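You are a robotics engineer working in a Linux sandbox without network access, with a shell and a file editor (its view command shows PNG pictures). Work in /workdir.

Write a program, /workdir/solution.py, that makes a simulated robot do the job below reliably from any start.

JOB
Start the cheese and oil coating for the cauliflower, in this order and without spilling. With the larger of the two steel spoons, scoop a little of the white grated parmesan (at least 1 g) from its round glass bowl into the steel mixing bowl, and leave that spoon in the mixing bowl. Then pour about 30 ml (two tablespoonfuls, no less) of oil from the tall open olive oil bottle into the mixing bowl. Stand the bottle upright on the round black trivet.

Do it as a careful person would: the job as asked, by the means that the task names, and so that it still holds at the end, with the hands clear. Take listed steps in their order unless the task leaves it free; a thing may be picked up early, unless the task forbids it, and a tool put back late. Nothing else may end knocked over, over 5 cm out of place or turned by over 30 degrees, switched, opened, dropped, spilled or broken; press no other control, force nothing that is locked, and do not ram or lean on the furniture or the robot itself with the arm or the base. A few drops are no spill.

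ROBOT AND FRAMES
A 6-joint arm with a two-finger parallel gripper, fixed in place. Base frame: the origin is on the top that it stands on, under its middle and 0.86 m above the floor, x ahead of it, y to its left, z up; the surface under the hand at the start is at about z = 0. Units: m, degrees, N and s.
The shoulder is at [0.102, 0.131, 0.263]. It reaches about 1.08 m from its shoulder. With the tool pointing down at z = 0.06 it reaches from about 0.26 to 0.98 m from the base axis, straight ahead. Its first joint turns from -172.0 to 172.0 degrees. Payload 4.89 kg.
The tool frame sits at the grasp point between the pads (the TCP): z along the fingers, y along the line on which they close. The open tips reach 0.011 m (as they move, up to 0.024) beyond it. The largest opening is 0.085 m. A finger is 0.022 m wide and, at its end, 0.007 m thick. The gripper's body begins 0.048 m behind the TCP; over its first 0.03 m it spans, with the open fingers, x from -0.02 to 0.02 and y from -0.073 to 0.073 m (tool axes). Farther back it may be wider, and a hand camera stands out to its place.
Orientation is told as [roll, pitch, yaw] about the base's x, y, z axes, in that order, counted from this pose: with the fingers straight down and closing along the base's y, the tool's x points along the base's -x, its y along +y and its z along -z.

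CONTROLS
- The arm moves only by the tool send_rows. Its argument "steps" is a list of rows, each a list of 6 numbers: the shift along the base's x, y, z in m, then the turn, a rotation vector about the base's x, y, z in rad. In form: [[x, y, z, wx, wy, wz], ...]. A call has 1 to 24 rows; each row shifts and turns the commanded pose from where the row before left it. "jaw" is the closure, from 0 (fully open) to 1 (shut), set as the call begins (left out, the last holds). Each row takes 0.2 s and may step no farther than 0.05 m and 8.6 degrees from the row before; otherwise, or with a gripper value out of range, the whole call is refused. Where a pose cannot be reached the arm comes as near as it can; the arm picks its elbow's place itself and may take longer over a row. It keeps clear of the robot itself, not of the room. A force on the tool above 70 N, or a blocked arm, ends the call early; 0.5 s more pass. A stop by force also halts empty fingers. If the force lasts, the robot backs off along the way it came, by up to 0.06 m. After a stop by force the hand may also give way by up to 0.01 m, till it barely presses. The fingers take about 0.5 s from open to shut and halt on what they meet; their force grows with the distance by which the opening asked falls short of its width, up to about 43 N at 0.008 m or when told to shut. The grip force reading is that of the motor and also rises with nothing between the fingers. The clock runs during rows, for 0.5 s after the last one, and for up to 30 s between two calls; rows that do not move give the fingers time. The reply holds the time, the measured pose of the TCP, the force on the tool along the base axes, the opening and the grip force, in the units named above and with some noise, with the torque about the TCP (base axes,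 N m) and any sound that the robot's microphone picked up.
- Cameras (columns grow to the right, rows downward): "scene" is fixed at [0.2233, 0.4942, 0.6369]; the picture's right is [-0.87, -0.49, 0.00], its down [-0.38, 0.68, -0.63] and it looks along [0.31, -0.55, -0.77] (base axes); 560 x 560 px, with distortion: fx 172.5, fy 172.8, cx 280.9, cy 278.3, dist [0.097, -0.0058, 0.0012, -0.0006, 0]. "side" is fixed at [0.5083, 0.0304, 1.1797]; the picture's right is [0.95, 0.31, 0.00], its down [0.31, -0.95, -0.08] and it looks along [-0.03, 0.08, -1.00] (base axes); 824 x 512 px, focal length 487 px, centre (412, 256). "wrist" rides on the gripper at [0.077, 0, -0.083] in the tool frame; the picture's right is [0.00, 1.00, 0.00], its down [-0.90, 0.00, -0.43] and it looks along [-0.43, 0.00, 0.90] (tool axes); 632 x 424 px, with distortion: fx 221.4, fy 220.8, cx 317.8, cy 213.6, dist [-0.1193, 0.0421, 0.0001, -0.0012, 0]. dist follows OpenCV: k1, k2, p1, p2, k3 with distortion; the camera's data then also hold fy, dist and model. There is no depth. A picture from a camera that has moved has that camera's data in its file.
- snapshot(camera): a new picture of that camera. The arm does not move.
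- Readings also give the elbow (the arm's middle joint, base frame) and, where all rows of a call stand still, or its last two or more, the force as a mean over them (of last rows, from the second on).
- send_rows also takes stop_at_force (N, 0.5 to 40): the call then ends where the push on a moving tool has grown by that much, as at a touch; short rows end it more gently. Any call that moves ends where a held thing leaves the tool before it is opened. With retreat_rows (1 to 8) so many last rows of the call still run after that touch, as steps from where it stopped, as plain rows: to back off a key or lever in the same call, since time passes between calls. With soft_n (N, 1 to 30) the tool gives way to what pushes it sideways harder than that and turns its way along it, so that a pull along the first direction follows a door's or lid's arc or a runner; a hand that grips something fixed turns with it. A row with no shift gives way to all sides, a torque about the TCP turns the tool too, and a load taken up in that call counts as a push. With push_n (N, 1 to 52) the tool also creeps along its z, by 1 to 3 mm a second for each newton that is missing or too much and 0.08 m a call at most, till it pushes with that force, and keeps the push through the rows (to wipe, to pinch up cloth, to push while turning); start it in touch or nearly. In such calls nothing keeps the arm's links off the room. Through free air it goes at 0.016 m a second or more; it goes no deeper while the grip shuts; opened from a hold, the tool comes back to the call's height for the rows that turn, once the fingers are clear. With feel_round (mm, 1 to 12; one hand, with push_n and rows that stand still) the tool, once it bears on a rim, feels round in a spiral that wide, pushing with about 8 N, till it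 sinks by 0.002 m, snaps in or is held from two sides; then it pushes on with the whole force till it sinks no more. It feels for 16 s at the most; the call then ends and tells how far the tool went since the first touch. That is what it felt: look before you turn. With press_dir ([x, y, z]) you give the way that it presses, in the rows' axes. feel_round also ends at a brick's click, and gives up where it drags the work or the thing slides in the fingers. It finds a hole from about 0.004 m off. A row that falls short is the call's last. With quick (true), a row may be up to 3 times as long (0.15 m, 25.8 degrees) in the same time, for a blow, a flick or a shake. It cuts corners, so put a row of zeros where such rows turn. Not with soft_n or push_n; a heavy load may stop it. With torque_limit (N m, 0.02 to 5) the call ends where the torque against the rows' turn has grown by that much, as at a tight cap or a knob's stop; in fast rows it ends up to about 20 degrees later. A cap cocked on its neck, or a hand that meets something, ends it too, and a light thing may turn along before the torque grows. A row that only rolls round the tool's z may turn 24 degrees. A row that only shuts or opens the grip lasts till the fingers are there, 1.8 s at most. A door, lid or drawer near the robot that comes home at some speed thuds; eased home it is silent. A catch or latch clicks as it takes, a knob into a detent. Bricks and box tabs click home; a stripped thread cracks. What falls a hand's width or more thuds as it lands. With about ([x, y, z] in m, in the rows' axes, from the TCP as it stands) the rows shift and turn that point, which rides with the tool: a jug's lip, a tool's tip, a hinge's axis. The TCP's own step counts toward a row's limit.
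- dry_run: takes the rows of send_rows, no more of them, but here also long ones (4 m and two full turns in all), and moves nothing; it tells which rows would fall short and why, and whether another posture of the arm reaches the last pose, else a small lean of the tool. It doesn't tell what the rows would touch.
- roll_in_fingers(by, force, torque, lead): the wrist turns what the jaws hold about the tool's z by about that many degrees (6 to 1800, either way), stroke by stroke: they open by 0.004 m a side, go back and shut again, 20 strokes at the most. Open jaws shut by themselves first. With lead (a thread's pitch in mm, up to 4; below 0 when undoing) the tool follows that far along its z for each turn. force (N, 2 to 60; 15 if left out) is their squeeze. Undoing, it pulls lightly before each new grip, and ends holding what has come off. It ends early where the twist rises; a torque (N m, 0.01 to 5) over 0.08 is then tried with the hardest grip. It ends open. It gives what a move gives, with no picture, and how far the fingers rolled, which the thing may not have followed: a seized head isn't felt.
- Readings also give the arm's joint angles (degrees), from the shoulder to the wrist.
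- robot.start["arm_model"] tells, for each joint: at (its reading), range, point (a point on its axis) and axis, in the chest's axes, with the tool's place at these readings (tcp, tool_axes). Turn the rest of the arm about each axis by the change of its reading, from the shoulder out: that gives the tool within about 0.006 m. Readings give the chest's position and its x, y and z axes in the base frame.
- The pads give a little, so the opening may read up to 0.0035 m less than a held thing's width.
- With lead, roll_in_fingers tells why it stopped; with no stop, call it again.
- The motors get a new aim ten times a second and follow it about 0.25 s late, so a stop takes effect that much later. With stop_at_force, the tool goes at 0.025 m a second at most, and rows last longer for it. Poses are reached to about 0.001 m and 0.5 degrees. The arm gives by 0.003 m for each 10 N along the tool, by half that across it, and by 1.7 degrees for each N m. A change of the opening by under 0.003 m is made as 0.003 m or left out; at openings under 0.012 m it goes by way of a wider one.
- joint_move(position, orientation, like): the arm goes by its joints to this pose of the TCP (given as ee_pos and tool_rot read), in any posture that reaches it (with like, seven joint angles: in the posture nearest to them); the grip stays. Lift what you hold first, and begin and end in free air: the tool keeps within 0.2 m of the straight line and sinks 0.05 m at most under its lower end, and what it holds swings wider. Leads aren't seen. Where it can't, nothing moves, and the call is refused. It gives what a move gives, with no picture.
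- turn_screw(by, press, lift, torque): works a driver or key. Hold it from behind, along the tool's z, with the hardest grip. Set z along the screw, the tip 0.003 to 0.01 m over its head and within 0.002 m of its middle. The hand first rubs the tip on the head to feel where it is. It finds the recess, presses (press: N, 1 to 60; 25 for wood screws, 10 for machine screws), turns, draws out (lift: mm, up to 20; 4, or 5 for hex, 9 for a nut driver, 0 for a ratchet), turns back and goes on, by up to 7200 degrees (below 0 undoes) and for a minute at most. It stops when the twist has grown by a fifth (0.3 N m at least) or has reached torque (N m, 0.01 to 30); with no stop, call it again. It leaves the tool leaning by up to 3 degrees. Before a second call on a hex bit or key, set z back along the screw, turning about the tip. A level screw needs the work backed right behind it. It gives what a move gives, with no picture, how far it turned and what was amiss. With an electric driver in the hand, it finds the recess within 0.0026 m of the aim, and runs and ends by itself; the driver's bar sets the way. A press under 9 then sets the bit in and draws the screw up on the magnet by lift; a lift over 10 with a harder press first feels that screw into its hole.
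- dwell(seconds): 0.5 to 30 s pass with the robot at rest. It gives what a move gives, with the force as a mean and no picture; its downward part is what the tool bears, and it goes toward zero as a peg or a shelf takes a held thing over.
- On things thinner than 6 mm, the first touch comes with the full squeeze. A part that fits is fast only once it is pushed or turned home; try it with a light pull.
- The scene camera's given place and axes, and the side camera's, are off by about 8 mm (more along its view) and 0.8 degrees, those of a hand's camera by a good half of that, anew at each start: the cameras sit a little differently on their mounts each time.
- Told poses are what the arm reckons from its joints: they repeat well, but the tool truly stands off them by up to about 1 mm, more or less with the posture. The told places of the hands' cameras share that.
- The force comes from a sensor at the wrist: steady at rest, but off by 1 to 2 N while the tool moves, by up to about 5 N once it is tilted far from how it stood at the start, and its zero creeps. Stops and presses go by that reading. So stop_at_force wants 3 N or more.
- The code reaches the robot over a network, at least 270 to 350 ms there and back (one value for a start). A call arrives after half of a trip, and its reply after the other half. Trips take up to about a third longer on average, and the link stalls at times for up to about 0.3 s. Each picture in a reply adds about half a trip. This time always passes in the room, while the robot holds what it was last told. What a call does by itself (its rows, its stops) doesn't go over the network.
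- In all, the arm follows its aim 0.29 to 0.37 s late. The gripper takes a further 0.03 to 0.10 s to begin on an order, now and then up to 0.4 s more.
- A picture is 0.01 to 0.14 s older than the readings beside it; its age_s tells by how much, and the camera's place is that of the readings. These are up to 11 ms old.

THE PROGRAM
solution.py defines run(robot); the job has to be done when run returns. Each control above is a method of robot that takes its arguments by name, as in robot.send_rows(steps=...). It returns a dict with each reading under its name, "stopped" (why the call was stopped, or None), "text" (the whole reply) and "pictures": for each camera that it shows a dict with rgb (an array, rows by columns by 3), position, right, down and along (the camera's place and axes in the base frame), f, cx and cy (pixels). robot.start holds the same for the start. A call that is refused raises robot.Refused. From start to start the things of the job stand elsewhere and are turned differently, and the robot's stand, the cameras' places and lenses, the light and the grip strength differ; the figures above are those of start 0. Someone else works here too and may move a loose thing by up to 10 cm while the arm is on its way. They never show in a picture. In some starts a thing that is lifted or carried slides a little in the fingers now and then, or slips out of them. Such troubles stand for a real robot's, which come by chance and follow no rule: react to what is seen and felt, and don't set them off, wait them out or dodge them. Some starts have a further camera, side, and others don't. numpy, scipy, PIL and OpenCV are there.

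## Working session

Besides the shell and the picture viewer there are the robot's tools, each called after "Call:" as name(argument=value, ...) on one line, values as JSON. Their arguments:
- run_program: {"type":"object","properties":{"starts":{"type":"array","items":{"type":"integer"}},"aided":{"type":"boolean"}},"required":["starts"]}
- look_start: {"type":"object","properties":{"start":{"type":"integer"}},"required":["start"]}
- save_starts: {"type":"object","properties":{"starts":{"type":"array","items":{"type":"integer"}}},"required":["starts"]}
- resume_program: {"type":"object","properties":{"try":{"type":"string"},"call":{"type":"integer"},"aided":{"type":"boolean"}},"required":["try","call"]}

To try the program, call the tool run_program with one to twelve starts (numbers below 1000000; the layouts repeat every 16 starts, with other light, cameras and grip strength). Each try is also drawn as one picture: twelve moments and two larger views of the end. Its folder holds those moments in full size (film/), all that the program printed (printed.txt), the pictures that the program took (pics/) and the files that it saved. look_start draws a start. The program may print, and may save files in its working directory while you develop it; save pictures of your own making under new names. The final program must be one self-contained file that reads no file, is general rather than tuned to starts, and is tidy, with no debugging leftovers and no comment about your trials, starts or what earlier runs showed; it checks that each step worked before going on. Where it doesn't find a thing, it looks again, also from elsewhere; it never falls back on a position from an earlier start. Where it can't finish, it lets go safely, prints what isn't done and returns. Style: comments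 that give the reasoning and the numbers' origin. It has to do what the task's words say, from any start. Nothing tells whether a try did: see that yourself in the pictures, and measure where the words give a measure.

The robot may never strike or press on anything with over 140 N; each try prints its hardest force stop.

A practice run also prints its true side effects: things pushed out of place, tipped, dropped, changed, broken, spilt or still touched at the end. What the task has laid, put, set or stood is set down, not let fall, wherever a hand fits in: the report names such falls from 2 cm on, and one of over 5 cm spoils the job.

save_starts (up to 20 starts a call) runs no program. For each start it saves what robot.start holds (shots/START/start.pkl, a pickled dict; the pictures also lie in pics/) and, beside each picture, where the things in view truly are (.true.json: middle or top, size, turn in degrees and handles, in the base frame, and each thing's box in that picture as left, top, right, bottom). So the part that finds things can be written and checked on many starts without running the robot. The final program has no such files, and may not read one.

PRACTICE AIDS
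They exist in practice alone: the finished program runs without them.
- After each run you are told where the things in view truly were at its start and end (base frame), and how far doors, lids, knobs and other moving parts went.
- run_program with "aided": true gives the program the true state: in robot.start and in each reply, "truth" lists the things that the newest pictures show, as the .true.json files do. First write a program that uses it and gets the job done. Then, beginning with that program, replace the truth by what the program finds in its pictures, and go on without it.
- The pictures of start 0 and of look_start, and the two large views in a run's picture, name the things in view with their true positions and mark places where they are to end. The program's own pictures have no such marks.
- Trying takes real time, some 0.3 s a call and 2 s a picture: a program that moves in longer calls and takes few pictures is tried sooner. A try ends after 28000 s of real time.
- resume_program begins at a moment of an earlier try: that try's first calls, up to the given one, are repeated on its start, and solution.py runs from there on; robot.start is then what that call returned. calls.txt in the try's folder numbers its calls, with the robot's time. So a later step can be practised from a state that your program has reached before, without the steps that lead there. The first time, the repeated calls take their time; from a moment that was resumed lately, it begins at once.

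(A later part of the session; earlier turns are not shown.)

Call:
run_program(starts=[208,209,210,211,212,213,214,215,216,217,218,219], aided=true)

```text
start 208: the program ran to its end; ended at 100 s after 43 calls; force stops 0; side effects: spoon is still touched; picture: runs/015_start208/film.png
truly, at the start (base frame, m): spoon middle [0.63, -0.067, 0.009], turned -167.0 degrees; parmesan bowl middle [0.193, 0.34, 0.022], turned 0.0 degrees; small mixing bowl middle [0.411, -0.087, 0.039], turned -88.0 degrees; olive oil bottle middle [0.868, -0.128, 0.144], turned -15.0 degrees; trivet middle [0.65, 0.171, 0.009], turned -89.0 degrees; lid middle [0.86, -0.05, 0.01], turned 0.0 degrees
truly, at the end (base frame, m): spoon middle [0.199, 0.236, 0.201], turned -61.0 degrees; parmesan bowl middle [0.194, 0.338, 0.022], turned 0.0 degrees; small mixing bowl middle [0.411, -0.087, 0.039], turned -88.0 degrees; olive oil bottle middle [0.868, -0.128, 0.144], turned -15.0 degrees; trivet middle [0.65, 0.171, 0.009], turned -89.0 degrees; cauliflower middle [0.045, 0.326, 0.052], turned 0.0 degrees; salt dish middle [0.24, 0.14, 0.012], turned -1.0 degrees; butter pat middle [0.307, 0.319, 0.011]; butter bowl middle [0.319, 0.33, 0.021], turned 0.0 degrees; butter pat middle [0.311, 0.354, 0.022]; butter pat middle [0.335, 0.332, 0.016]; pepper dish middle [0.348, 0.138, 0.012], turned 0.0 degrees; glass oil cup middle [0.451, 0.328, 0.022], turned 0.0 degrees; seasoning dish middle [0.468, 0.132, 0.012], turned -1.0 degrees; oven glove middle [0.239, 0.571, 0.014], turned 2.0 degrees; dial middle [0.0, 0.6, 0.048], turned to 0.0 degrees (shut 0.0, open 355.0)
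truly, parts that move: dial turns from 0 (shut) to 355 (open) degrees: 0 at the start, 0 to 0 on the way, 0 at the end
Trying again: the spoon is not seen in the fingers
Trying again: the spoon is not seen in the fingers
Stopped: the arm did not arrive (it fell short). Not done: cheese into the bowl, spoon left in the bowl, oil into the bowl, bottle on the trivet.
The hand could not be cleared: there is no clear way for the arm.

start 209: the program ran to its end; ended at 125 s after 46 calls; force stops 0; side effects: none; picture: runs/015_start209/film.png
truly, at the start (base frame, m): spoon middle [0.375, -0.484, 0.009], turned -54.0 degrees; parmesan bowl middle [0.377, 0.103, 0.022], turned -45.0 degrees; small mixing bowl middle [0.21, -0.305, 0.039], turned -33.0 degrees; olive oil bottle middle [0.658, -0.671, 0.144], turned -125.0 degrees; trivet middle [0.532, -0.329, 0.009], turned -46.0 degrees
truly, at the end (base frame, m): spoon middle [0.373, -0.485, 0.009], turned -53.0 degrees; parmesan bowl middle [0.377, 0.103, 0.022], turned -45.0 degrees; small mixing bowl middle [0.21, -0.305, 0.039], turned -33.0 degrees; olive oil bottle middle [0.658, -0.671, 0.144], turned -125.0 degrees; trivet middle [0.532, -0.329, 0.009], turned -46.0 degrees; seasoning dish middle [0.424, -0.238, 0.012], turned -46.0 degrees; lid middle [0.573, -0.643, 0.01], turned -45.0 degrees; pepper dish middle [0.344, -0.149, 0.012], turned -45.0 degrees; teaspoon middle [0.675, -0.499, 0.007], turned -41.0 degrees; salt dish middle [0.269, -0.071, 0.012], turned -46.0 degrees; garlic dish middle [0.645, -0.184, 0.012], turned -48.0 degrees; glass oil cup middle [0.551, -0.087, 0.022], turned -45.0 degrees
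truly, parts that move: dial turns from 0 (shut) to 355 (open) degrees: 0 at the start, 0 to 0 on the way, 0 at the end
Stopped: the arm did not arrive (it fell short). Not done: cheese into the bowl, spoon left in the bowl, oil into the bowl, bottle on the trivet.

start 210: the program ran to its end; ended at 264 s after 111 calls; force stops 0; side effects: spilled 26 ml or g; something was spilt; picture: runs/015_start210/film.png
truly, at the start (base frame, m): spoon middle [0.544, -0.626, 0.009], turned -9.0 degrees; parmesan bowl middle [0.624, -0.003, 0.022], turned -45.0 degrees; small mixing bowl middle [0.457, -0.372, 0.039], turned 106.0 degrees; olive oil bottle middle [0.781, -0.69, 0.144], turned 121.0 degrees; trivet middle [0.779, -0.429, 0.009], turned 46.0 degrees; salt dish middle [0.517, -0.177, 0.012], turned -46.0 degrees; pepper dish middle [0.591, -0.255, 0.012], turned -45.0 degrees
truly, at the end (base frame, m): spoon middle [0.492, -0.415, 0.062], turned 131.0 degrees; parmesan bowl middle [0.624, -0.003, 0.022], turned -45.0 degrees; small mixing bowl middle [0.457, -0.372, 0.039], turned 106.0 degrees; olive oil bottle middle [0.775, -0.43, 0.162], turned 150.0 degrees; trivet middle [0.779, -0.429, 0.009], turned 46.0 degrees; seasoning dish middle [0.672, -0.344, 0.012], turned -46.0 degrees; pepper dish middle [0.591, -0.255, 0.012], turned -45.0 degrees; glass oil cup middle [0.799, -0.192, 0.022], turned -45.0 degrees; garlic dish middle [0.893, -0.29, 0.012], turned -47.0 degrees; salt dish middle [0.517, -0.177, 0.012], turned -46.0 degrees; butter pat middle [0.72, -0.108, 0.016]; butter bowl middle [0.706, -0.098, 0.021], turned -45.0 degrees; butter pat middle [0.69, -0.097, 0.011]; butter pat middle [0.718, -0.075, 0.022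]; teaspoon middle [0.923, -0.604, 0.007], turned -41.0 degrees; lid middle [0.821, -0.749, 0.01], turned -45.0 degrees
measured 26.9

start 211: the program ran to its end; ended at 311 s after 129 calls; force stops 0; side effects: spilled 7 ml or g; something was spilt; picture: runs/015_start211/film.png
truly, at the start (base frame, m): spoon middle [0.908, -0.067, 0.009], turned -124.0 degrees; parmesan bowl middle [0.493, 0.39, 0.022], turned 0.0 degrees; small mixing bowl middle [0.658, -0.027, 0.039], turned -74.0 degrees; olive oil bottle middle [1.06, 0.032, 0.144], turned 116.0 degrees; trivet middle [0.916, 0.211, 0.009], turned -99.0 degrees; salt dish middle [0.54, 0.19, 0.012], turned -1.0 degrees; pepper dish middle [0.648, 0.188, 0.012], turned 0.0 degrees
truly, at the end (base frame, m): spoon middle [0.693, -0.07, 0.062], turned 131.0 degrees; parmesan bowl middle [0.493, 0.39, 0.022], turned 0.0 degrees; small mixing bowl middle [0.658, -0.027, 0.039], turned -74.0 degrees; olive oil bottle middle [0.916, 0.207, 0.162], turned 77.0 degrees; trivet middle [0.916, 0.211, 0.009], turned -99.0 degrees; seasoning dish middle [0.768, 0.182, 0.012], turned -1.0 degrees; pepper dish middle [0.648, 0.188, 0.012], turned 0.0 degrees; glass oil cup middle [0.751, 0.378, 0.022], turned 0.0 degrees; garlic dish middle [0.887, 0.376, 0.012], turned -3.0 degrees; butter pat middle [0.635, 0.382, 0.016]; butter bowl middle [0.619, 0.38, 0.021], turned 0.0 degrees; butter pat middle [0.607, 0.369, 0.011]; salt dish middle [0.54, 0.19, 0.012], turned -1.0 degrees; butter pat middle [0.611, 0.404, 0.022]; teaspoon middle [1.13, 0.175, 0.007], turned 4.0 degrees; lid middle [1.16, 0.0, 0.01], turned 0.0 degrees
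truly, parts that move: dial turns from 0 (shut) to 355 (open) degrees: 0 at the start, 0 to 0 on the way, 0 at the end
measured 2.4

start 212: the program ran to its end; ended at 438 s after 184 calls; force stops 0; side effects: spilled 17 ml or g; something was spilt; picture: runs/015_start212/film.png
truly, at the start (base frame, m): spoon middle [0.585, -0.069, 0.009], turned 131.0 degrees; parmesan bowl middle [0.193, 0.34, 0.022], turned 0.0 degrees; small mixing bowl middle [0.368, -0.121, 0.039], turned 150.0 degrees; olive oil bottle middle [0.847, 0.051, 0.144], turned -124.0 degrees; trivet middle [0.66, 0.19, 0.009], turned 0.0 degrees; glass oil cup middle [0.451, 0.328, 0.022], turned 0.0 degrees; butter pat middle [0.335, 0.332, 0.016]; butter pat middle [0.311, 0.354, 0.022]; butter bowl middle [0.319, 0.33, 0.021], turned 0.0 degrees; garlic dish middle [0.587, 0.326, 0.012], turned -3.0 degrees; butter pat middle [0.307, 0.319, 0.011]; seasoning dish middle [0.468, 0.132, 0.012], turned -1.0 degrees; oven glove middle [0.239, 0.571, 0.014], turned 2.0 degrees; pepper dish middle [0.348, 0.138, 0.012], turned 0.0 degrees; potted succulent middle [0.716, 0.598, 0.071], turned 0.0 degrees
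truly, at the end (base frame, m): spoon middle [0.341, -0.169, 0.062], turned 62.0 degrees; parmesan bowl middle [0.193, 0.34, 0.022], turned 0.0 degrees; small mixing bowl middle [0.368, -0.121, 0.039], turned 151.0 degrees; olive oil bottle middle [0.661, 0.192, 0.162], turned -73.0 degrees; trivet middle [0.66, 0.19, 0.009], turned 0.0 degrees; seasoning dish middle [0.468, 0.132, 0.012], turned -1.0 degrees; garlic dish middle [0.587, 0.326, 0.012], turned -3.0 degrees; pepper dish middle [0.348, 0.138, 0.012], turned 0.0 degrees; glass oil cup middle [0.451, 0.328, 0.022], turned 0.0 degrees; butter pat middle [0.335, 0.332, 0.016]; teaspoon middle [0.83, 0.125, 0.007], turned 4.0 degrees; butter bowl middle [0.319, 0.33, 0.021], turned 0.0 degrees; butter pat middle [0.307, 0.319, 0.011]; salt dish middle [0.24, 0.14, 0.012], turned -1.0 degrees; butter pat middle [0.311, 0.354, 0.022]; lid middle [0.86, -0.05, 0.01], turned 0.0 degrees
Trying again: the bottle has slid in the fingers
Trying again: the bottle has slid in the fingers
measured 18.3

start 213: the program ran to its end; ended at 182 s after 65 calls; force stops 0; side effects: something was spilt; picture: runs/015_start213/film.png
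truly, at the start (base frame, m): spoon middle [0.684, -0.072, 0.009], turned -80.0 degrees; parmesan bowl middle [0.193, 0.34, 0.022], turned 0.0 degrees; small mixing bowl middle [0.384, -0.039, 0.039], turned 8.0 degrees; olive oil bottle middle [0.853, 0.034, 0.144], turned 14.0 degrees; trivet middle [0.66, 0.19, 0.009], turned 0.0 degrees; seasoning dish middle [0.468, 0.132, 0.012], turned -1.0 degrees; pepper dish middle [0.348, 0.138, 0.012], turned 0.0 degrees
truly, at the end (base frame, m): spoon middle [0.68, -0.066, 0.009], turned -82.0 degrees; parmesan bowl middle [0.193, 0.34, 0.022], turned 0.0 degrees; small mixing bowl middle [0.384, -0.039, 0.039], turned 8.0 degrees; olive oil bottle middle [0.853, 0.034, 0.144], turned 14.0 degrees; trivet middle [0.66, 0.19, 0.009], turned 0.0 degrees; lid middle [0.86, -0.05, 0.01], turned 0.0 degrees; teaspoon middle [0.83, 0.125, 0.007], turned 4.0 degrees; seasoning dish middle [0.468, 0.132, 0.012], turned -1.0 degrees; pepper dish middle [0.348, 0.138, 0.012], turned 0.0 degrees; whisk middle [0.965, 0.23, 0.023], turned 92.0 degrees; garlic dish middle [0.587, 0.326, 0.012], turned -3.0 degrees
Stopped: the arm did not arrive (it fell short). Not done: spoon left in the bowl, oil into the bowl, bottle on the trivet.

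start 214: the program crashed; ended at 153 s after 64 calls; force stops 0; side effects: none; picture: runs/015_start214/film.png
truly, at the start (base frame, m): spoon middle [0.597, -0.006, 0.009], turned -119.0 degrees; parmesan bowl middle [0.193, 0.34, 0.022], turned 0.0 degrees; small mixing bowl middle [0.383, -0.104, 0.039], turned -71.0 degrees; olive oil bottle middle [0.845, 0.032, 0.144], turned -105.0 degrees; trivet middle [0.66, 0.19, 0.009], turned 0.0 degrees; pepper dish middle [0.348, 0.138, 0.012], turned 0.0 degrees; seasoning dish middle [0.468, 0.132, 0.012], turned -1.0 degrees; glass oil cup middle [0.451, 0.328, 0.022], turned 0.0 degrees; butter pat middle [0.335, 0.332, 0.016]; butter bowl middle [0.319, 0.33, 0.021], turned 0.0 degrees; butter pat middle [0.307, 0.319, 0.011]; butter pat middle [0.311, 0.354, 0.022]; salt dish middle [0.24, 0.14, 0.012], turned -1.0 degrees; garlic dish middle [0.587, 0.326, 0.012], turned -3.0 degrees
truly, at the end (base frame, m): spoon middle [0.227, 0.383, 0.041], turned -138.0 degrees; parmesan bowl middle [0.195, 0.34, 0.022], turned 5.0 degrees; small mixing bowl middle [0.383, -0.104, 0.039], turned -71.0 degrees; olive oil bottle middle [0.845, 0.032, 0.144], turned -105.0 degrees; trivet middle [0.66, 0.19, 0.009], turned 0.0 degrees; butter pat middle [0.311, 0.354, 0.022]; butter bowl middle [0.319, 0.33, 0.021], turned 0.0 degrees; butter pat middle [0.335, 0.332, 0.016]; butter pat middle [0.307, 0.319, 0.011]; cauliflower middle [0.045, 0.326, 0.052], turned 0.0 degrees; oven glove middle [0.239, 0.571, 0.014], turned 2.0 degrees; glass oil cup middle [0.451, 0.328, 0.022], turned 0.0 degrees; salt dish middle [0.24, 0.14, 0.012], turned -1.0 degrees; pepper dish middle [0.348, 0.138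, 0.012], turned 0.0 degrees; dial middle [0.0, 0.6, 0.048], turned to 0.0 degrees (shut 0.0, open 355.0); kitchen timer middle [0.0, 0.6, 0.017], turned 0.0 degrees
truly, parts that move: dial turns from 0 (shut) to 355 (open) degrees: 0 at the start, 0 to 0 on the way, 0 at the end
Trying again: injected
Trying again: the held thing slipped out of the fingers
Traceback (most recent call last):
  File "solution.py", line 1677, in run
    try: _run(PROXY)
         ~~~~^^^^^^^
  File "solution.py", line 1553, in run
    add_cheese(worker)
    ~~~~~~~~~~^^^^^^^^
  File "solution.py", line 1264, in add_cheese
    if search_spoon(worker, around) == 'mixing bowl' and 'cheese into the bowl' not in worker.todo:
       ~~~~~~~~~~~~^^^^^^^^^^^^^^^^
  File "solution.py", line 1145, in search_spoon
    guesses += [(bowl, guess, 2 * score)] * (score > 0.25)
               ~~~~~~~~~~~~~~~~~~~~~~~~~~~^~~~~~~~~~~~~~~~
TypeError: can't multiply sequence by non-int of type 'numpy.bool'

start 215: the program crashed; ended at 87 s after 39 calls; force stops 0; side effects: none; picture: runs/015_start215/film.png
truly, at the start (base frame, m): spoon middle [0.7, -0.605, 0.009], turned -97.0 degrees; parmesan bowl middle [0.66, -0.038, 0.022], turned -45.0 degrees; small mixing bowl middle [0.448, -0.487, 0.039], turned 83.0 degrees; olive oil bottle middle [0.79, -0.723, 0.144], turned 108.0 degrees; trivet middle [0.884, -0.473, 0.009], turned -45.0 degrees
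truly, at the end (base frame, m): spoon middle [0.772, -0.066, 0.037], turned -106.0 degrees; parmesan bowl middle [0.66, -0.038, 0.022], turned -45.0 degrees; small mixing bowl middle [0.448, -0.487, 0.039], turned 83.0 degrees; olive oil bottle middle [0.79, -0.723, 0.144], turned 108.0 degrees; trivet middle [0.884, -0.473, 0.009], turned -45.0 degrees; butter pat middle [0.753, -0.11, 0.022]; butter bowl middle [0.742, -0.133, 0.021], turned -45.0 degrees; butter pat middle [0.755, -0.143, 0.016]; oven glove middle [0.856, 0.094, 0.014], turned -43.0 degrees; butter pat middle [0.725, -0.133, 0.011]; glass oil cup middle [0.834, -0.228, 0.022], turned -45.0 degrees; cauliflower middle [0.545, 0.057, 0.052], turned -45.0 degrees; dial middle [0.707, 0.283, 0.048], turned to 0.0 degrees (shut 0.0, open 355.0); salt dish middle [0.552, -0.212, 0.012], turned -46.0 degrees; pepper dish middle [0.627, -0.29, 0.012], turned -45.0 degrees; garlic dish middle [0.928, -0.325, 0.012], turned -47.0 degrees
truly, parts that move: dial turns from 0 (shut) to 355 (open) degrees: 0 at the start, 0 to 0 on the way, 0 at the end
Trying again: injected
Traceback (most recent call last):
  File "solution.py", line 1677, in run
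    try: _run(PROXY)
         ~~~~^^^^^^^
  File "solution.py", line 1553, in run
    add_cheese(worker)
    ~~~~~~~~~~^^^^^^^^
  File "solution.py", line 1264, in add_cheese
    if search_spoon(worker, around) == 'mixing bowl' and 'cheese into the bowl' not in worker.todo:
       ~~~~~~~~~~~~^^^^^^^^^^^^^^^^
  File "solution.py", line 1145, in search_spoon
    guesses += [(bowl, guess, 2 * score)] * (score > 0.25)
               ~~~~~~~~~~~~~~~~~~~~~~~~~~~^~~~~~~~~~~~~~~~
TypeError: can't multiply sequence by non-int of type 'numpy.bool'

start 216: the program crashed; ended at 101 s after 43 calls; force stops 0; side effects: none; picture: runs/015_start216/film.png
truly, at the start (base frame, m): spoon middle [0.885, -0.063, 0.009], turned 45.0 degrees; parmesan bowl middle [0.495, 0.321, 0.022], turned 180.0 degrees; small mixing bowl middle [0.664, -0.049, 0.039], turned 127.0 degrees; olive oil bottle middle [1.035, -0.063, 0.144], turned -114.0 degrees; trivet middle [0.948, 0.185, 0.009], turned -179.0 degrees; salt dish middle [0.54, 0.19, 0.012], turned -1.0 degrees
truly, at the end (base frame, m): spoon middle [0.467, 0.262, 0.043], turned 62.0 degrees; parmesan bowl middle [0.495, 0.321, 0.022], turned 180.0 degrees; small mixing bowl middle [0.664, -0.049, 0.039], turned 127.0 degrees; olive oil bottle middle [1.035, -0.063, 0.144], turned -114.0 degrees; trivet middle [0.948, 0.185, 0.009], turned -179.0 degrees; cauliflower middle [0.345, 0.376, 0.052], turned 0.0 degrees; butter pat middle [0.611, 0.404, 0.022]; butter pat middle [0.607, 0.369, 0.011]; butter bowl middle [0.619, 0.38, 0.021], turned 0.0 degrees; butter pat middle [0.635, 0.382, 0.016]; salt dish middle [0.54, 0.19, 0.012], turned -1.0 degrees; pepper dish middle [0.648, 0.188, 0.012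], turned 0.0 degrees; oven glove middle [0.539, 0.621, 0.014], turned 2.0 degrees; glass oil cup middle [0.751, 0.378, 0.022], turned 0.0 degrees; dial middle [0.3, 0.65, 0.048], turned to 0.0 degrees (shut 0.0, open 355.0); kitchen timer middle [0.3, 0.65, 0.017], turned 0.0 degrees
truly, parts that move: dial turns from 0 (shut) to 355 (open) degrees: 0 at the start, 0 to 0 on the way, 0 at the end
Trying again: injected
Traceback (most recent call last):
  File "solution.py", line 1677, in run
    try: _run(PROXY)
         ~~~~^^^^^^^
  File "solution.py", line 1553, in run
    add_cheese(worker)
    ~~~~~~~~~~^^^^^^^^
  File "solution.py", line 1264, in add_cheese
    if search_spoon(worker, around) == 'mixing bowl' and 'cheese into the bowl' not in worker.todo:
       ~~~~~~~~~~~~^^^^^^^^^^^^^^^^
  File "solution.py", line 1145, in search_spoon
    guesses += [(bowl, guess, 2 * score)] * (score > 0.25)
               ~~~~~~~~~~~~~~~~~~~~~~~~~~~^~~~~~~~~~~~~~~~
TypeError: can't multiply sequence by non-int of type 'numpy.bool'

start 217: the program crashed; ended at 105 s after 45 calls; force stops 0; side effects: none; picture: runs/015_start217/film.png
truly, at the start (base frame, m): spoon middle [0.649, -0.491, 0.009], turned -65.0 degrees; parmesan bowl middle [0.624, -0.003, 0.022], turned -45.0 degrees; small mixing bowl middle [0.468, -0.37, 0.039], turned 25.0 degrees; olive oil bottle middle [0.729, -0.734, 0.144], turned -122.0 degrees; trivet middle [0.849, -0.438, 0.009], turned -45.0 degrees
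truly, at the end (base frame, m): spoon middle [0.669, 0.04, 0.042], turned -137.0 degrees; parmesan bowl middle [0.624, -0.003, 0.022], turned -45.0 degrees; small mixing bowl middle [0.468, -0.37, 0.039], turned 25.0 degrees; olive oil bottle middle [0.729, -0.734, 0.144], turned -122.0 degrees; trivet middle [0.849, -0.438, 0.009], turned -45.0 degrees; butter pat middle [0.718, -0.075, 0.022]; cauliflower middle [0.51, 0.092, 0.052], turned -45.0 degrees; butter bowl middle [0.706, -0.098, 0.021], turned -45.0 degrees; butter pat middle [0.69, -0.097, 0.011]; butter pat middle [0.72, -0.108, 0.016]; oven glove middle [0.82, 0.129, 0.014], turned -43.0 degrees; dial middle [0.672, 0.318, 0.048], turned to 0.0 degrees (shut 0.0, open 355.0); glass oil cup middle [0.799, -0.192, 0.022], turned -45.0 degrees; salt dish middle [0.517, -0.177, 0.012], turned -46.0 degrees; kitchen timer middle [0.672, 0.318, 0.017], turned -45.0 degrees; pepper dish middle [0.591, -0.255, 0.012], turned -45.0 degrees
truly, parts that move: dial turns from 0 (shut) to 355 (open) degrees: 0 at the start, 0 to 0 on the way, 0 at the end
Trying again: injected
Traceback (most recent call last):
  File "solution.py", line 1677, in run
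    try: _run(PROXY)
         ~~~~^^^^^^^
  File "solution.py", line 1553, in run
    add_cheese(worker)
    ~~~~~~~~~~^^^^^^^^
  File "solution.py", line 1264, in add_cheese
    if search_spoon(worker, around) == 'mixing bowl' and 'cheese into the bowl' not in worker.todo:
       ~~~~~~~~~~~~^^^^^^^^^^^^^^^^
  File "solution.py", line 1145, in search_spoon
    guesses += [(bowl, guess, 2 * score)] * (score > 0.25)
               ~~~~~~~~~~~~~~~~~~~~~~~~~~~^~~~~~~~~~~~~~~~
TypeError: can't multiply sequence by non-int of type 'numpy.bool'

start 218: the program crashed; ended at 119 s after 49 calls; force stops 0; side effects: none; picture: runs/015_start218/film.png
truly, at the start (base frame, m): spoon middle [0.451, -0.52, 0.009], turned 20.0 degrees; parmesan bowl middle [0.377, 0.103, 0.022], turned -45.0 degrees; small mixing bowl middle [0.216, -0.286, 0.039], turned 167.0 degrees; olive oil bottle middle [0.637, -0.677, 0.144], turned 61.0 degrees; trivet middle [0.601, -0.332, 0.009], turned -45.0 degrees
truly, at the end (base frame, m): spoon middle [0.17, -0.298, 0.059], turned 31.0 degrees; parmesan bowl middle [0.377, 0.103, 0.022], turned -45.0 degrees; small mixing bowl middle [0.216, -0.286, 0.039], turned 167.0 degrees; olive oil bottle middle [0.637, -0.677, 0.144], turned 61.0 degrees; trivet middle [0.601, -0.332, 0.009], turned -45.0 degrees; salt dish middle [0.269, -0.071, 0.012], turned -46.0 degrees; pepper dish middle [0.344, -0.149, 0.012], turned -45.0 degrees; seasoning dish middle [0.424, -0.238, 0.012], turned -46.0 degrees; butter pat middle [0.442, 0.008, 0.011]; butter bowl middle [0.459, 0.008, 0.021], turned -45.0 degrees; butter pat middle [0.472, -0.002, 0.016]
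truly, parts that move: dial turns from 0 (shut) to 355 (open) degrees: 0 at the start, 0 to 0 on the way, 0 at the end
Trying again: injected
Traceback (most recent call last):
  File "solution.py", line 1677, in run
    try: _run(PROXY)
         ~~~~^^^^^^^
  File "solution.py", line 1553, in run
    add_cheese(worker)
    ~~~~~~~~~~^^^^^^^^
  File "solution.py", line 1264, in add_cheese
    if search_spoon(worker, around) == 'mixing bowl' and 'cheese into the bowl' not in worker.todo:
       ~~~~~~~~~~~~^^^^^^^^^^^^^^^^
  File "solution.py", line 1145, in search_spoon
    guesses += [(bowl, guess, 2 * score)] * (score > 0.25)
               ~~~~~~~~~~~~~~~~~~~~~~~~~~~^~~~~~~~~~~~~~~~
TypeError: can't multiply sequence by non-int of type 'numpy.bool'

start 219: the program crashed; ended at 90 s after 41 calls; force stops 0; side effects: none; picture: runs/015_start219/film.png
truly, at the start (base frame, m): spoon middle [0.639, -0.529, 0.009], turned -123.0 degrees; parmesan bowl middle [0.66, -0.038, 0.022], turned -45.0 degrees; small mixing bowl middle [0.51, -0.398, 0.039], turned 73.0 degrees; olive oil bottle middle [0.727, -0.789, 0.144], turned -28.0 degrees; trivet middle [0.884, -0.473, 0.009], turned -45.0 degrees; salt dish middle [0.552, -0.212, 0.012], turned -46.0 degrees; pepper dish middle [0.627, -0.29, 0.012], turned -45.0 degrees; butter pat middle [0.725, -0.133, 0.011]; butter bowl middle [0.742, -0.133, 0.021], turned -45.0 degrees; butter pat middle [0.753, -0.11, 0.022]; butter pat middle [0.755, -0.143, 0.016]; cauliflower middle [0.545, 0.057, 0.052], turned -45.0 degrees; seasoning dish middle [0.707, -0.379, 0.012], turned -46.0 degrees; glass oil cup middle [0.834, -0.228, 0.022], turned -45.0 degrees
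truly, at the end (base frame, m): spoon middle [0.705, 0.004, 0.042], turned -140.0 degrees; parmesan bowl middle [0.66, -0.038, 0.022], turned -45.0 degrees; small mixing bowl middle [0.51, -0.398, 0.039], turned 73.0 degrees; olive oil bottle middle [0.727, -0.789, 0.144], turned -28.0 degrees; trivet middle [0.884, -0.473, 0.009], turned -45.0 degrees; butter pat middle [0.753, -0.11, 0.022]; cauliflower middle [0.545, 0.057, 0.052], turned -45.0 degrees; butter bowl middle [0.742, -0.133, 0.021], turned -45.0 degrees; butter pat middle [0.725, -0.133, 0.011]; butter pat middle [0.755, -0.143, 0.016]; oven glove middle [0.856, 0.094, 0.014], turned -43.0 degrees; dial middle [0.707, 0.283, 0.048], turned to 0.0 degrees (shut 0.0, open 355.0); glass oil cup middle [0.834, -0.228, 0.022], turned -45.0 degrees; salt dish middle [0.552, -0.212, 0.012], turned -46.0 degrees; kitchen timer middle [0.707, 0.283, 0.017], turned -45.0 degrees; pepper dish middle [0.627, -0.29, 0.012], turned -45.0 degrees
truly, parts that move: dial turns from 0 (shut) to 355 (open) degrees: 0 at the start, 0 to 0 on the way, 0 at the end
Trying again: injected
Traceback (most recent call last):
  File "solution.py", line 1677, in run
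    try: _run(PROXY)
         ~~~~^^^^^^^
  File "solution.py", line 1553, in run
    add_cheese(worker)
    ~~~~~~~~~~^^^^^^^^
  File "solution.py", line 1264, in add_cheese
    if search_spoon(worker, around) == 'mixing bowl' and 'cheese into the bowl' not in worker.todo:
       ~~~~~~~~~~~~^^^^^^^^^^^^^^^^
  File "solution.py", line 1145, in search_spoon
    guesses += [(bowl, guess, 2 * score)] * (score > 0.25)
               ~~~~~~~~~~~~~~~~~~~~~~~~~~~^~~~~~~~~~~~~~~~
TypeError: can't multiply sequence by non-int of type 'numpy.bool'
```

```bash
cd /workdir; ls dev; wc -l dev/p1_arm.py dev/p2_vis.py dev/p3_job.py; ls runs | tail -20
```

```text
base0.py
e1.py
e2.py
e3.py
e4.py
e5.py
e6.py
e7.py
e8.py
e9.py
layouts.pkl
lib.py
mk.sh
mock.py
mocks.sh
mos.py
p1_arm.py
p2_old.py
p2_vis.py
p2_vis_v1.py
p2_vis_v2.py
p3_job.py
p3_job_v1.py
t1.py
t10.py
t11.py
t12.py
t13.py
t14.py
t15.py
t16.py
t17.py
t18.py
t19.py
t2.py
t20.py
t3.py
t4.py
t5.py
t6.py
t7.py
t8.py
t9.py
vis0.py
wrap.py
x1.py
x_drop.py
  263 dev/p1_arm.py
  617 dev/p2_vis.py
  680 dev/p3_job.py
 1560 total
013_start112
013_start113
013_start114
013_start115
014_start116
014_start119
014_start122
014_start131
015_start208
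015_start209
015_start210
015_start211
015_start212
015_start213
015_start214
015_start215
015_start216
015_start217
015_start218
015_start219
```

```bash
cd /workdir/dev; cat p1_arm.py
```

```text
from contextlib import suppress
from copy import copy
from itertools import combinations

import cv2
import numpy as np
from scipy.ndimage import gaussian_filter1d
from scipy.optimize import least_squares
from scipy.spatial.transform import Rotation


class Trouble(Exception):
    """A step did not work out; the message says what was seen or felt."""


class Mishap(Trouble):
    """A thing slipped or is not where it was: worth another look and another attempt."""


class NoRoom(Trouble):
    """A move was not begun, because the arm has no clear way for it."""


# ---------------------------------------------------------------- geometry

X, Y, UP = np.eye(3)
TOOL_AT_ZERO = np.diag([-1.0, 1.0, -1.0])     # the tool's axes where tool_rot reads 0, 0, 0


def sin(degrees):
    return np.sin(np.radians(degrees))


def cos(degrees):
    return np.cos(np.radians(degrees))


def wrap(degrees, period=360.0):
    return (degrees + period / 2) % period - period / 2


def heading(azimuth):
    return np.stack([cos(azimuth), sin(azimuth), np.zeros(np.shape(azimuth))], -1)


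def azimuth_of(vector):
    return np.degrees(np.arctan2(vector[1], vector[0]))


def flat(point):
    return np.array([point[0], point[1], 0.0])


def tilt_of(T):
    return np.degrees(np.arccos(np.clip(T[2, 2], -1, 1)))


def turn(axis, degrees):
    return Rotation.from_rotvec(np.radians(degrees) * np.asarray(axis, float)).as_matrix()


def pose(position, axes):
    T = np.eye(4)
    T[:3, :3], T[:3, 3] = axes, position
    return T


def shifted(T, by):
    return pose(T[:3, 3] + by, T[:3, :3])


def apply(T, points):
    return points @ T[:3, :3].T + T[:3, 3]


def step_between(A, B):
    """Shift (m) and rotation vector (rad) that lead from pose A to pose B, in base axes."""
    return B[:3, 3] - A[:3, 3], Rotation.from_matrix(B[:3, :3] @ A[:3, :3].T).as_rotvec()


def apart(A, B):
    """Distance (m) and angle (degrees) between two poses."""
    shift, spin = step_between(A, B)
    return np.linalg.norm(shift), np.degrees(np.linalg.norm(spin))


def blend(A, B, share):
    shift, spin = step_between(A, B)
    return pose(A[:3, 3] + share * shift, Rotation.from_rotvec(share * spin).as_matrix() @ A[:3, :3])


def line(A, B, count=6):
    return [blend(A, B, share) for share in np.linspace(0, 1, count)]


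def fingers_down(azimuth, lean=0.0):
    """Tool axes with the fingers leaning toward the azimuth and the camera on the far side from it."""
    return turn(UP, azimuth) @ turn(Y, -lean) @ TOOL_AT_ZERO


def fingers_level(azimuth, dip=0.0):
    """Tool axes with the fingers along the azimuth and dipped, closing sideways, the camera on top."""
    return turn(UP, azimuth) @ turn(Y, dip) @ np.column_stack([UP, -Y, X])


# ---------------------------------------------------------------- the arm

# Link lengths and joint ranges as arm_model gives them (its third joint is a dummy).
SHOULDER = np.array([0.06, 0.0, 0.263])
UPPER_ARM, FOREARM, WRIST_SIDE, WRIST_DROP, HAND = 0.425, 0.392, 0.134, 0.100, 0.242
JOINT_RANGE = np.array([[-170, 170], [-95, 112], [2, 164], [-66, 273], [-170, 170], [-175, 175]])
# The wrist has two postures. With level fingers the usual one hangs the forearm's end 0.1 m
# under the tool, in the table; the flipped one carries it 0.1 m above.
USUAL, FLIPPED = 1, -1
CAMERA = np.array([0.077, 0.0, -0.083])       # tool frame, from the robot's description
CAMERA_LEAN = 25.5                            # degrees from the tool's z toward the fingers
FULL_OPENING = 0.085
EMPTY = 0.003                                 # the spoon's neck, 4 mm wide, is the thinnest that is held
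TIP_REACH = 0.024                             # nearly shut finger tips beyond the TCP
CLUTTER = 0.05                                # dishes and utensils on the table are lower than this


def joints_for(T, posture):
    """The six joint angles for a tool pose, or None where it is out of reach or near a limit."""
    z = T[:3, 2]
    wrist = T[:3, 3] - HAND * z - SHOULDER
    radius = np.hypot(wrist[0], wrist[1])
    if radius < WRIST_SIDE + 0.05:
        return None
    base = azimuth_of(wrist) - np.degrees(np.arcsin(WRIST_SIDE / radius))
    ahead, left = heading(base), heading(base + 90)
    bend = posture * np.degrees(np.arccos(np.clip(z @ left, -1, 1)))
    if not 20 < abs(bend) < 160:              # a stretched wrist is singular
        return None
    swing = np.degrees(np.arctan2(-posture * z[2], posture * z @ ahead))
    drop = sin(swing) * ahead + cos(swing) * UP
    end = wrist - WRIST_SIDE * left - WRIST_DROP * drop
    stretch = (end @ end - UPPER_ARM ** 2 - FOREARM ** 2) / (2 * UPPER_ARM * FOREARM)
    if abs(stretch) > cos(12):                # so is a stretched elbow
        return None
    elbow = np.degrees(np.arccos(stretch))
    lift = np.degrees(np.arctan2(end @ ahead, end[2])
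                      - np.arctan2(FOREARM * sin(elbow), UPPER_ARM + FOREARM * cos(elbow)))
    middle = JOINT_RANGE[3].mean()
    q = np.array([wrap(base), lift, elbow, middle + wrap(lift + elbow + 90 - swing - middle), bend,
                  np.degrees(np.arctan2(T[:3, 0] @ np.cross(drop, z), -T[:3, 0] @ drop))])
    return q if np.all(q > JOINT_RANGE[:, 0] + 4) and np.all(q < JOINT_RANGE[:, 1] - 4) else None


def links(q):
    """The tool's pose for six joint angles, and balls (x, y, z, radius) that wrap forearm and wrist."""
    ahead, left = heading(q[0]), heading(q[0] + 90)
    elbow = SHOULDER + UPPER_ARM * (sin(q[1]) * ahead + cos(q[1]) * UP)
    end = elbow + FOREARM * (sin(q[1] + q[2]) * ahead + cos(q[1] + q[2]) * UP)
    swing = q[1] + q[2] - q[3] + 90
    drop = sin(swing) * ahead + cos(swing) * UP
    z = sin(q[4]) * (cos(swing) * ahead - sin(swing) * UP) + cos(q[4]) * left
    x = -cos(q[5]) * drop + sin(q[5]) * np.cross(drop, z)
    knee = end + WRIST_SIDE * left
    wrist = knee + WRIST_DROP * drop
    # The housings are 0.08 m thick and their caps stand 0.06 m beyond the axes' crossings.
    centres = [end + share * (elbow - end) for share in (0.15, 0.3, 0.5)]
    centres += [end - 0.025 * left, end + 0.06 * left, knee - 0.025 * drop, knee + 0.04 * drop]
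    centres += [wrist + along * z for along in (-0.025, 0.03, 0.08, 0.125)]
    return (pose(wrist + HAND * z, np.column_stack([x, np.cross(z, x), z])),
            np.column_stack([centres, np.full(len(centres), 0.05)]))


def swing(A, B, posture):
    """The tool's path when all joints turn evenly; it cannot wind up a joint or cross the base."""
    start, goal = joints_for(A, posture), joints_for(B, posture)
    if start is None or goal is None:
        return [A, B]
    count = 2 + int(np.abs(goal - start).max() / 5)
    return [A] + [links(q)[0] for q in np.linspace(start, goal, count)[1:-1]] + [B]


def hand_balls(opening):
    """Balls in the tool frame that wrap palm, knuckles, pads and camera."""
    wide = 0.030 + 0.3 * opening              # the knuckles reach 0.073 m when fully open
    fingers = [[0, side * y, z, radius] for side in (-1, 1) for y, z, radius in ((wide, -0.04, 0.022), (opening / 2, 0.005, 0.02))]
    return np.array(fingers + [[0, 0, -0.082, 0.042], [*CAMERA, 0.026], [0.045, 0, -0.105, 0.025]])


def clearance(balls, posts, floor=CLUTTER):
    """Least gap between balls and the floor height or upright cylinders (x, y, radius, height)."""
    gap = np.min(balls[:, 2] - balls[:, 3]) - floor
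    for x, y, radius, height in posts:
        aside = np.maximum(np.hypot(balls[:, 0] - x, balls[:, 1] - y) - radius, 0)
        gap = min(gap, np.min(np.hypot(aside, np.maximum(balls[:, 2] - height, 0)) - balls[:, 3]))
    return gap


def carried(T, balls):
    return np.column_stack([apply(T, balls[:, :3]), balls[:, 3]])


class Arm:
    """Keeps the commanded pose and turns paths of tool poses into calls of send_rows."""

    def __init__(self, robot):
        self.robot, self.holding = robot, False
        self.note(robot.start)
        self.aim = self.tool.copy()

    def note(self, reply):
        self.reply = reply
        axes = Rotation.from_euler('xyz', reply['tool_rot'], degrees=True).as_matrix() @ TOOL_AT_ZERO
        self.tool = pose(reply['ee_pos'], axes)
        self.joints = np.delete(reply['joint angles'], 2)
        self.posture = USUAL if self.joints[4] > 0 else FLIPPED
        self.gap = reply['finger_gap']
        return reply

    def send(self, poses, **options):
        """One call with a row for each pose. Tells whether it ran through and the tool arrived."""
        rows = [np.concatenate(step_between(A, B)).tolist() for A, B in zip([self.aim] + poses, poses)]
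        stopped = self.note(self.robot.send_rows(steps=rows, **options))['stopped']
        distance, angle = apart(self.tool, poses[-1])
        arrived = not stopped and distance < 0.008 and angle < 3
        self.aim = (poses[-1] if arrived else self.tool).copy()
        if self.holding and (self.gap < EMPTY or 'left the tool' in (stopped or '')):
            raise Mishap('the held thing slipped out of the fingers')
        return arrived

    def follow(self, path, speed=0.2, spin=38.0, **options):
        """Pass through the poses at up to speed (m/s) and spin (degrees/s).

        The arm rests between calls, so each call eases in and out by itself.
        """
        path = [self.aim] + list(path)
        spans = np.array([apart(A, B) for A, B in zip(path, path[1:])]) / [speed, spin]
        clock = np.concatenate([[0], np.cumsum(spans.max(1) + 1e-6)])
        calls = int(np.ceil(clock[-1] / 4.2))             # 24 rows of 0.2 s, less the easing
        for call in range(calls):
            count = int(np.ceil(clock[-1] / calls / 0.2)) + 2
            pace = np.minimum(np.minimum(np.arange(count), np.arange(count)[::-1]) + 1, 3)
            times = (call + np.cumsum(pace) / pace.sum()) * clock[-1] / calls
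            places = np.interp(times, clock, np.arange(len(path)))
            starts = np.minimum(places.astype(int), len(path) - 2)
            if not self.send([blend(path[i], path[i + 1], at - i) for i, at in zip(starts, places)], **options):
                return False
        return True

    def go(self, path, speed=0.2, spin=38.0, **options):
        if not self.follow(path, speed, spin, **options):
            raise Trouble(f"the arm did not arrive ({self.reply['stopped'] or 'it fell short'})")

    def grip(self, opening):
        """Set the fingers; an opening of 0 squeezes with all their force."""
        self.send([self.aim] * 2, jaw=float(np.clip(1 - opening / FULL_OPENING, 0, 1)))

    def change_posture(self, T, posture):
        angles = np.degrees(Rotation.from_matrix(T[:3, :3] @ TOOL_AT_ZERO.T).as_euler('xyz'))
        self.note(self.robot.joint_move(position=T[:3, 3].tolist(), orientation=angles.tolist(),
                                        like=np.insert(joints_for(T, posture), 2, 0).tolist()))
        arrived = apart(self.tool, T)[0] < 0.008 and self.posture == posture
        self.aim = (T if arrived else self.tool).copy()
        if not arrived:
            raise Trouble('the wrist did not turn over')

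    def rest(self, seconds):
        self.send([self.aim] * round(seconds / 0.2))
```

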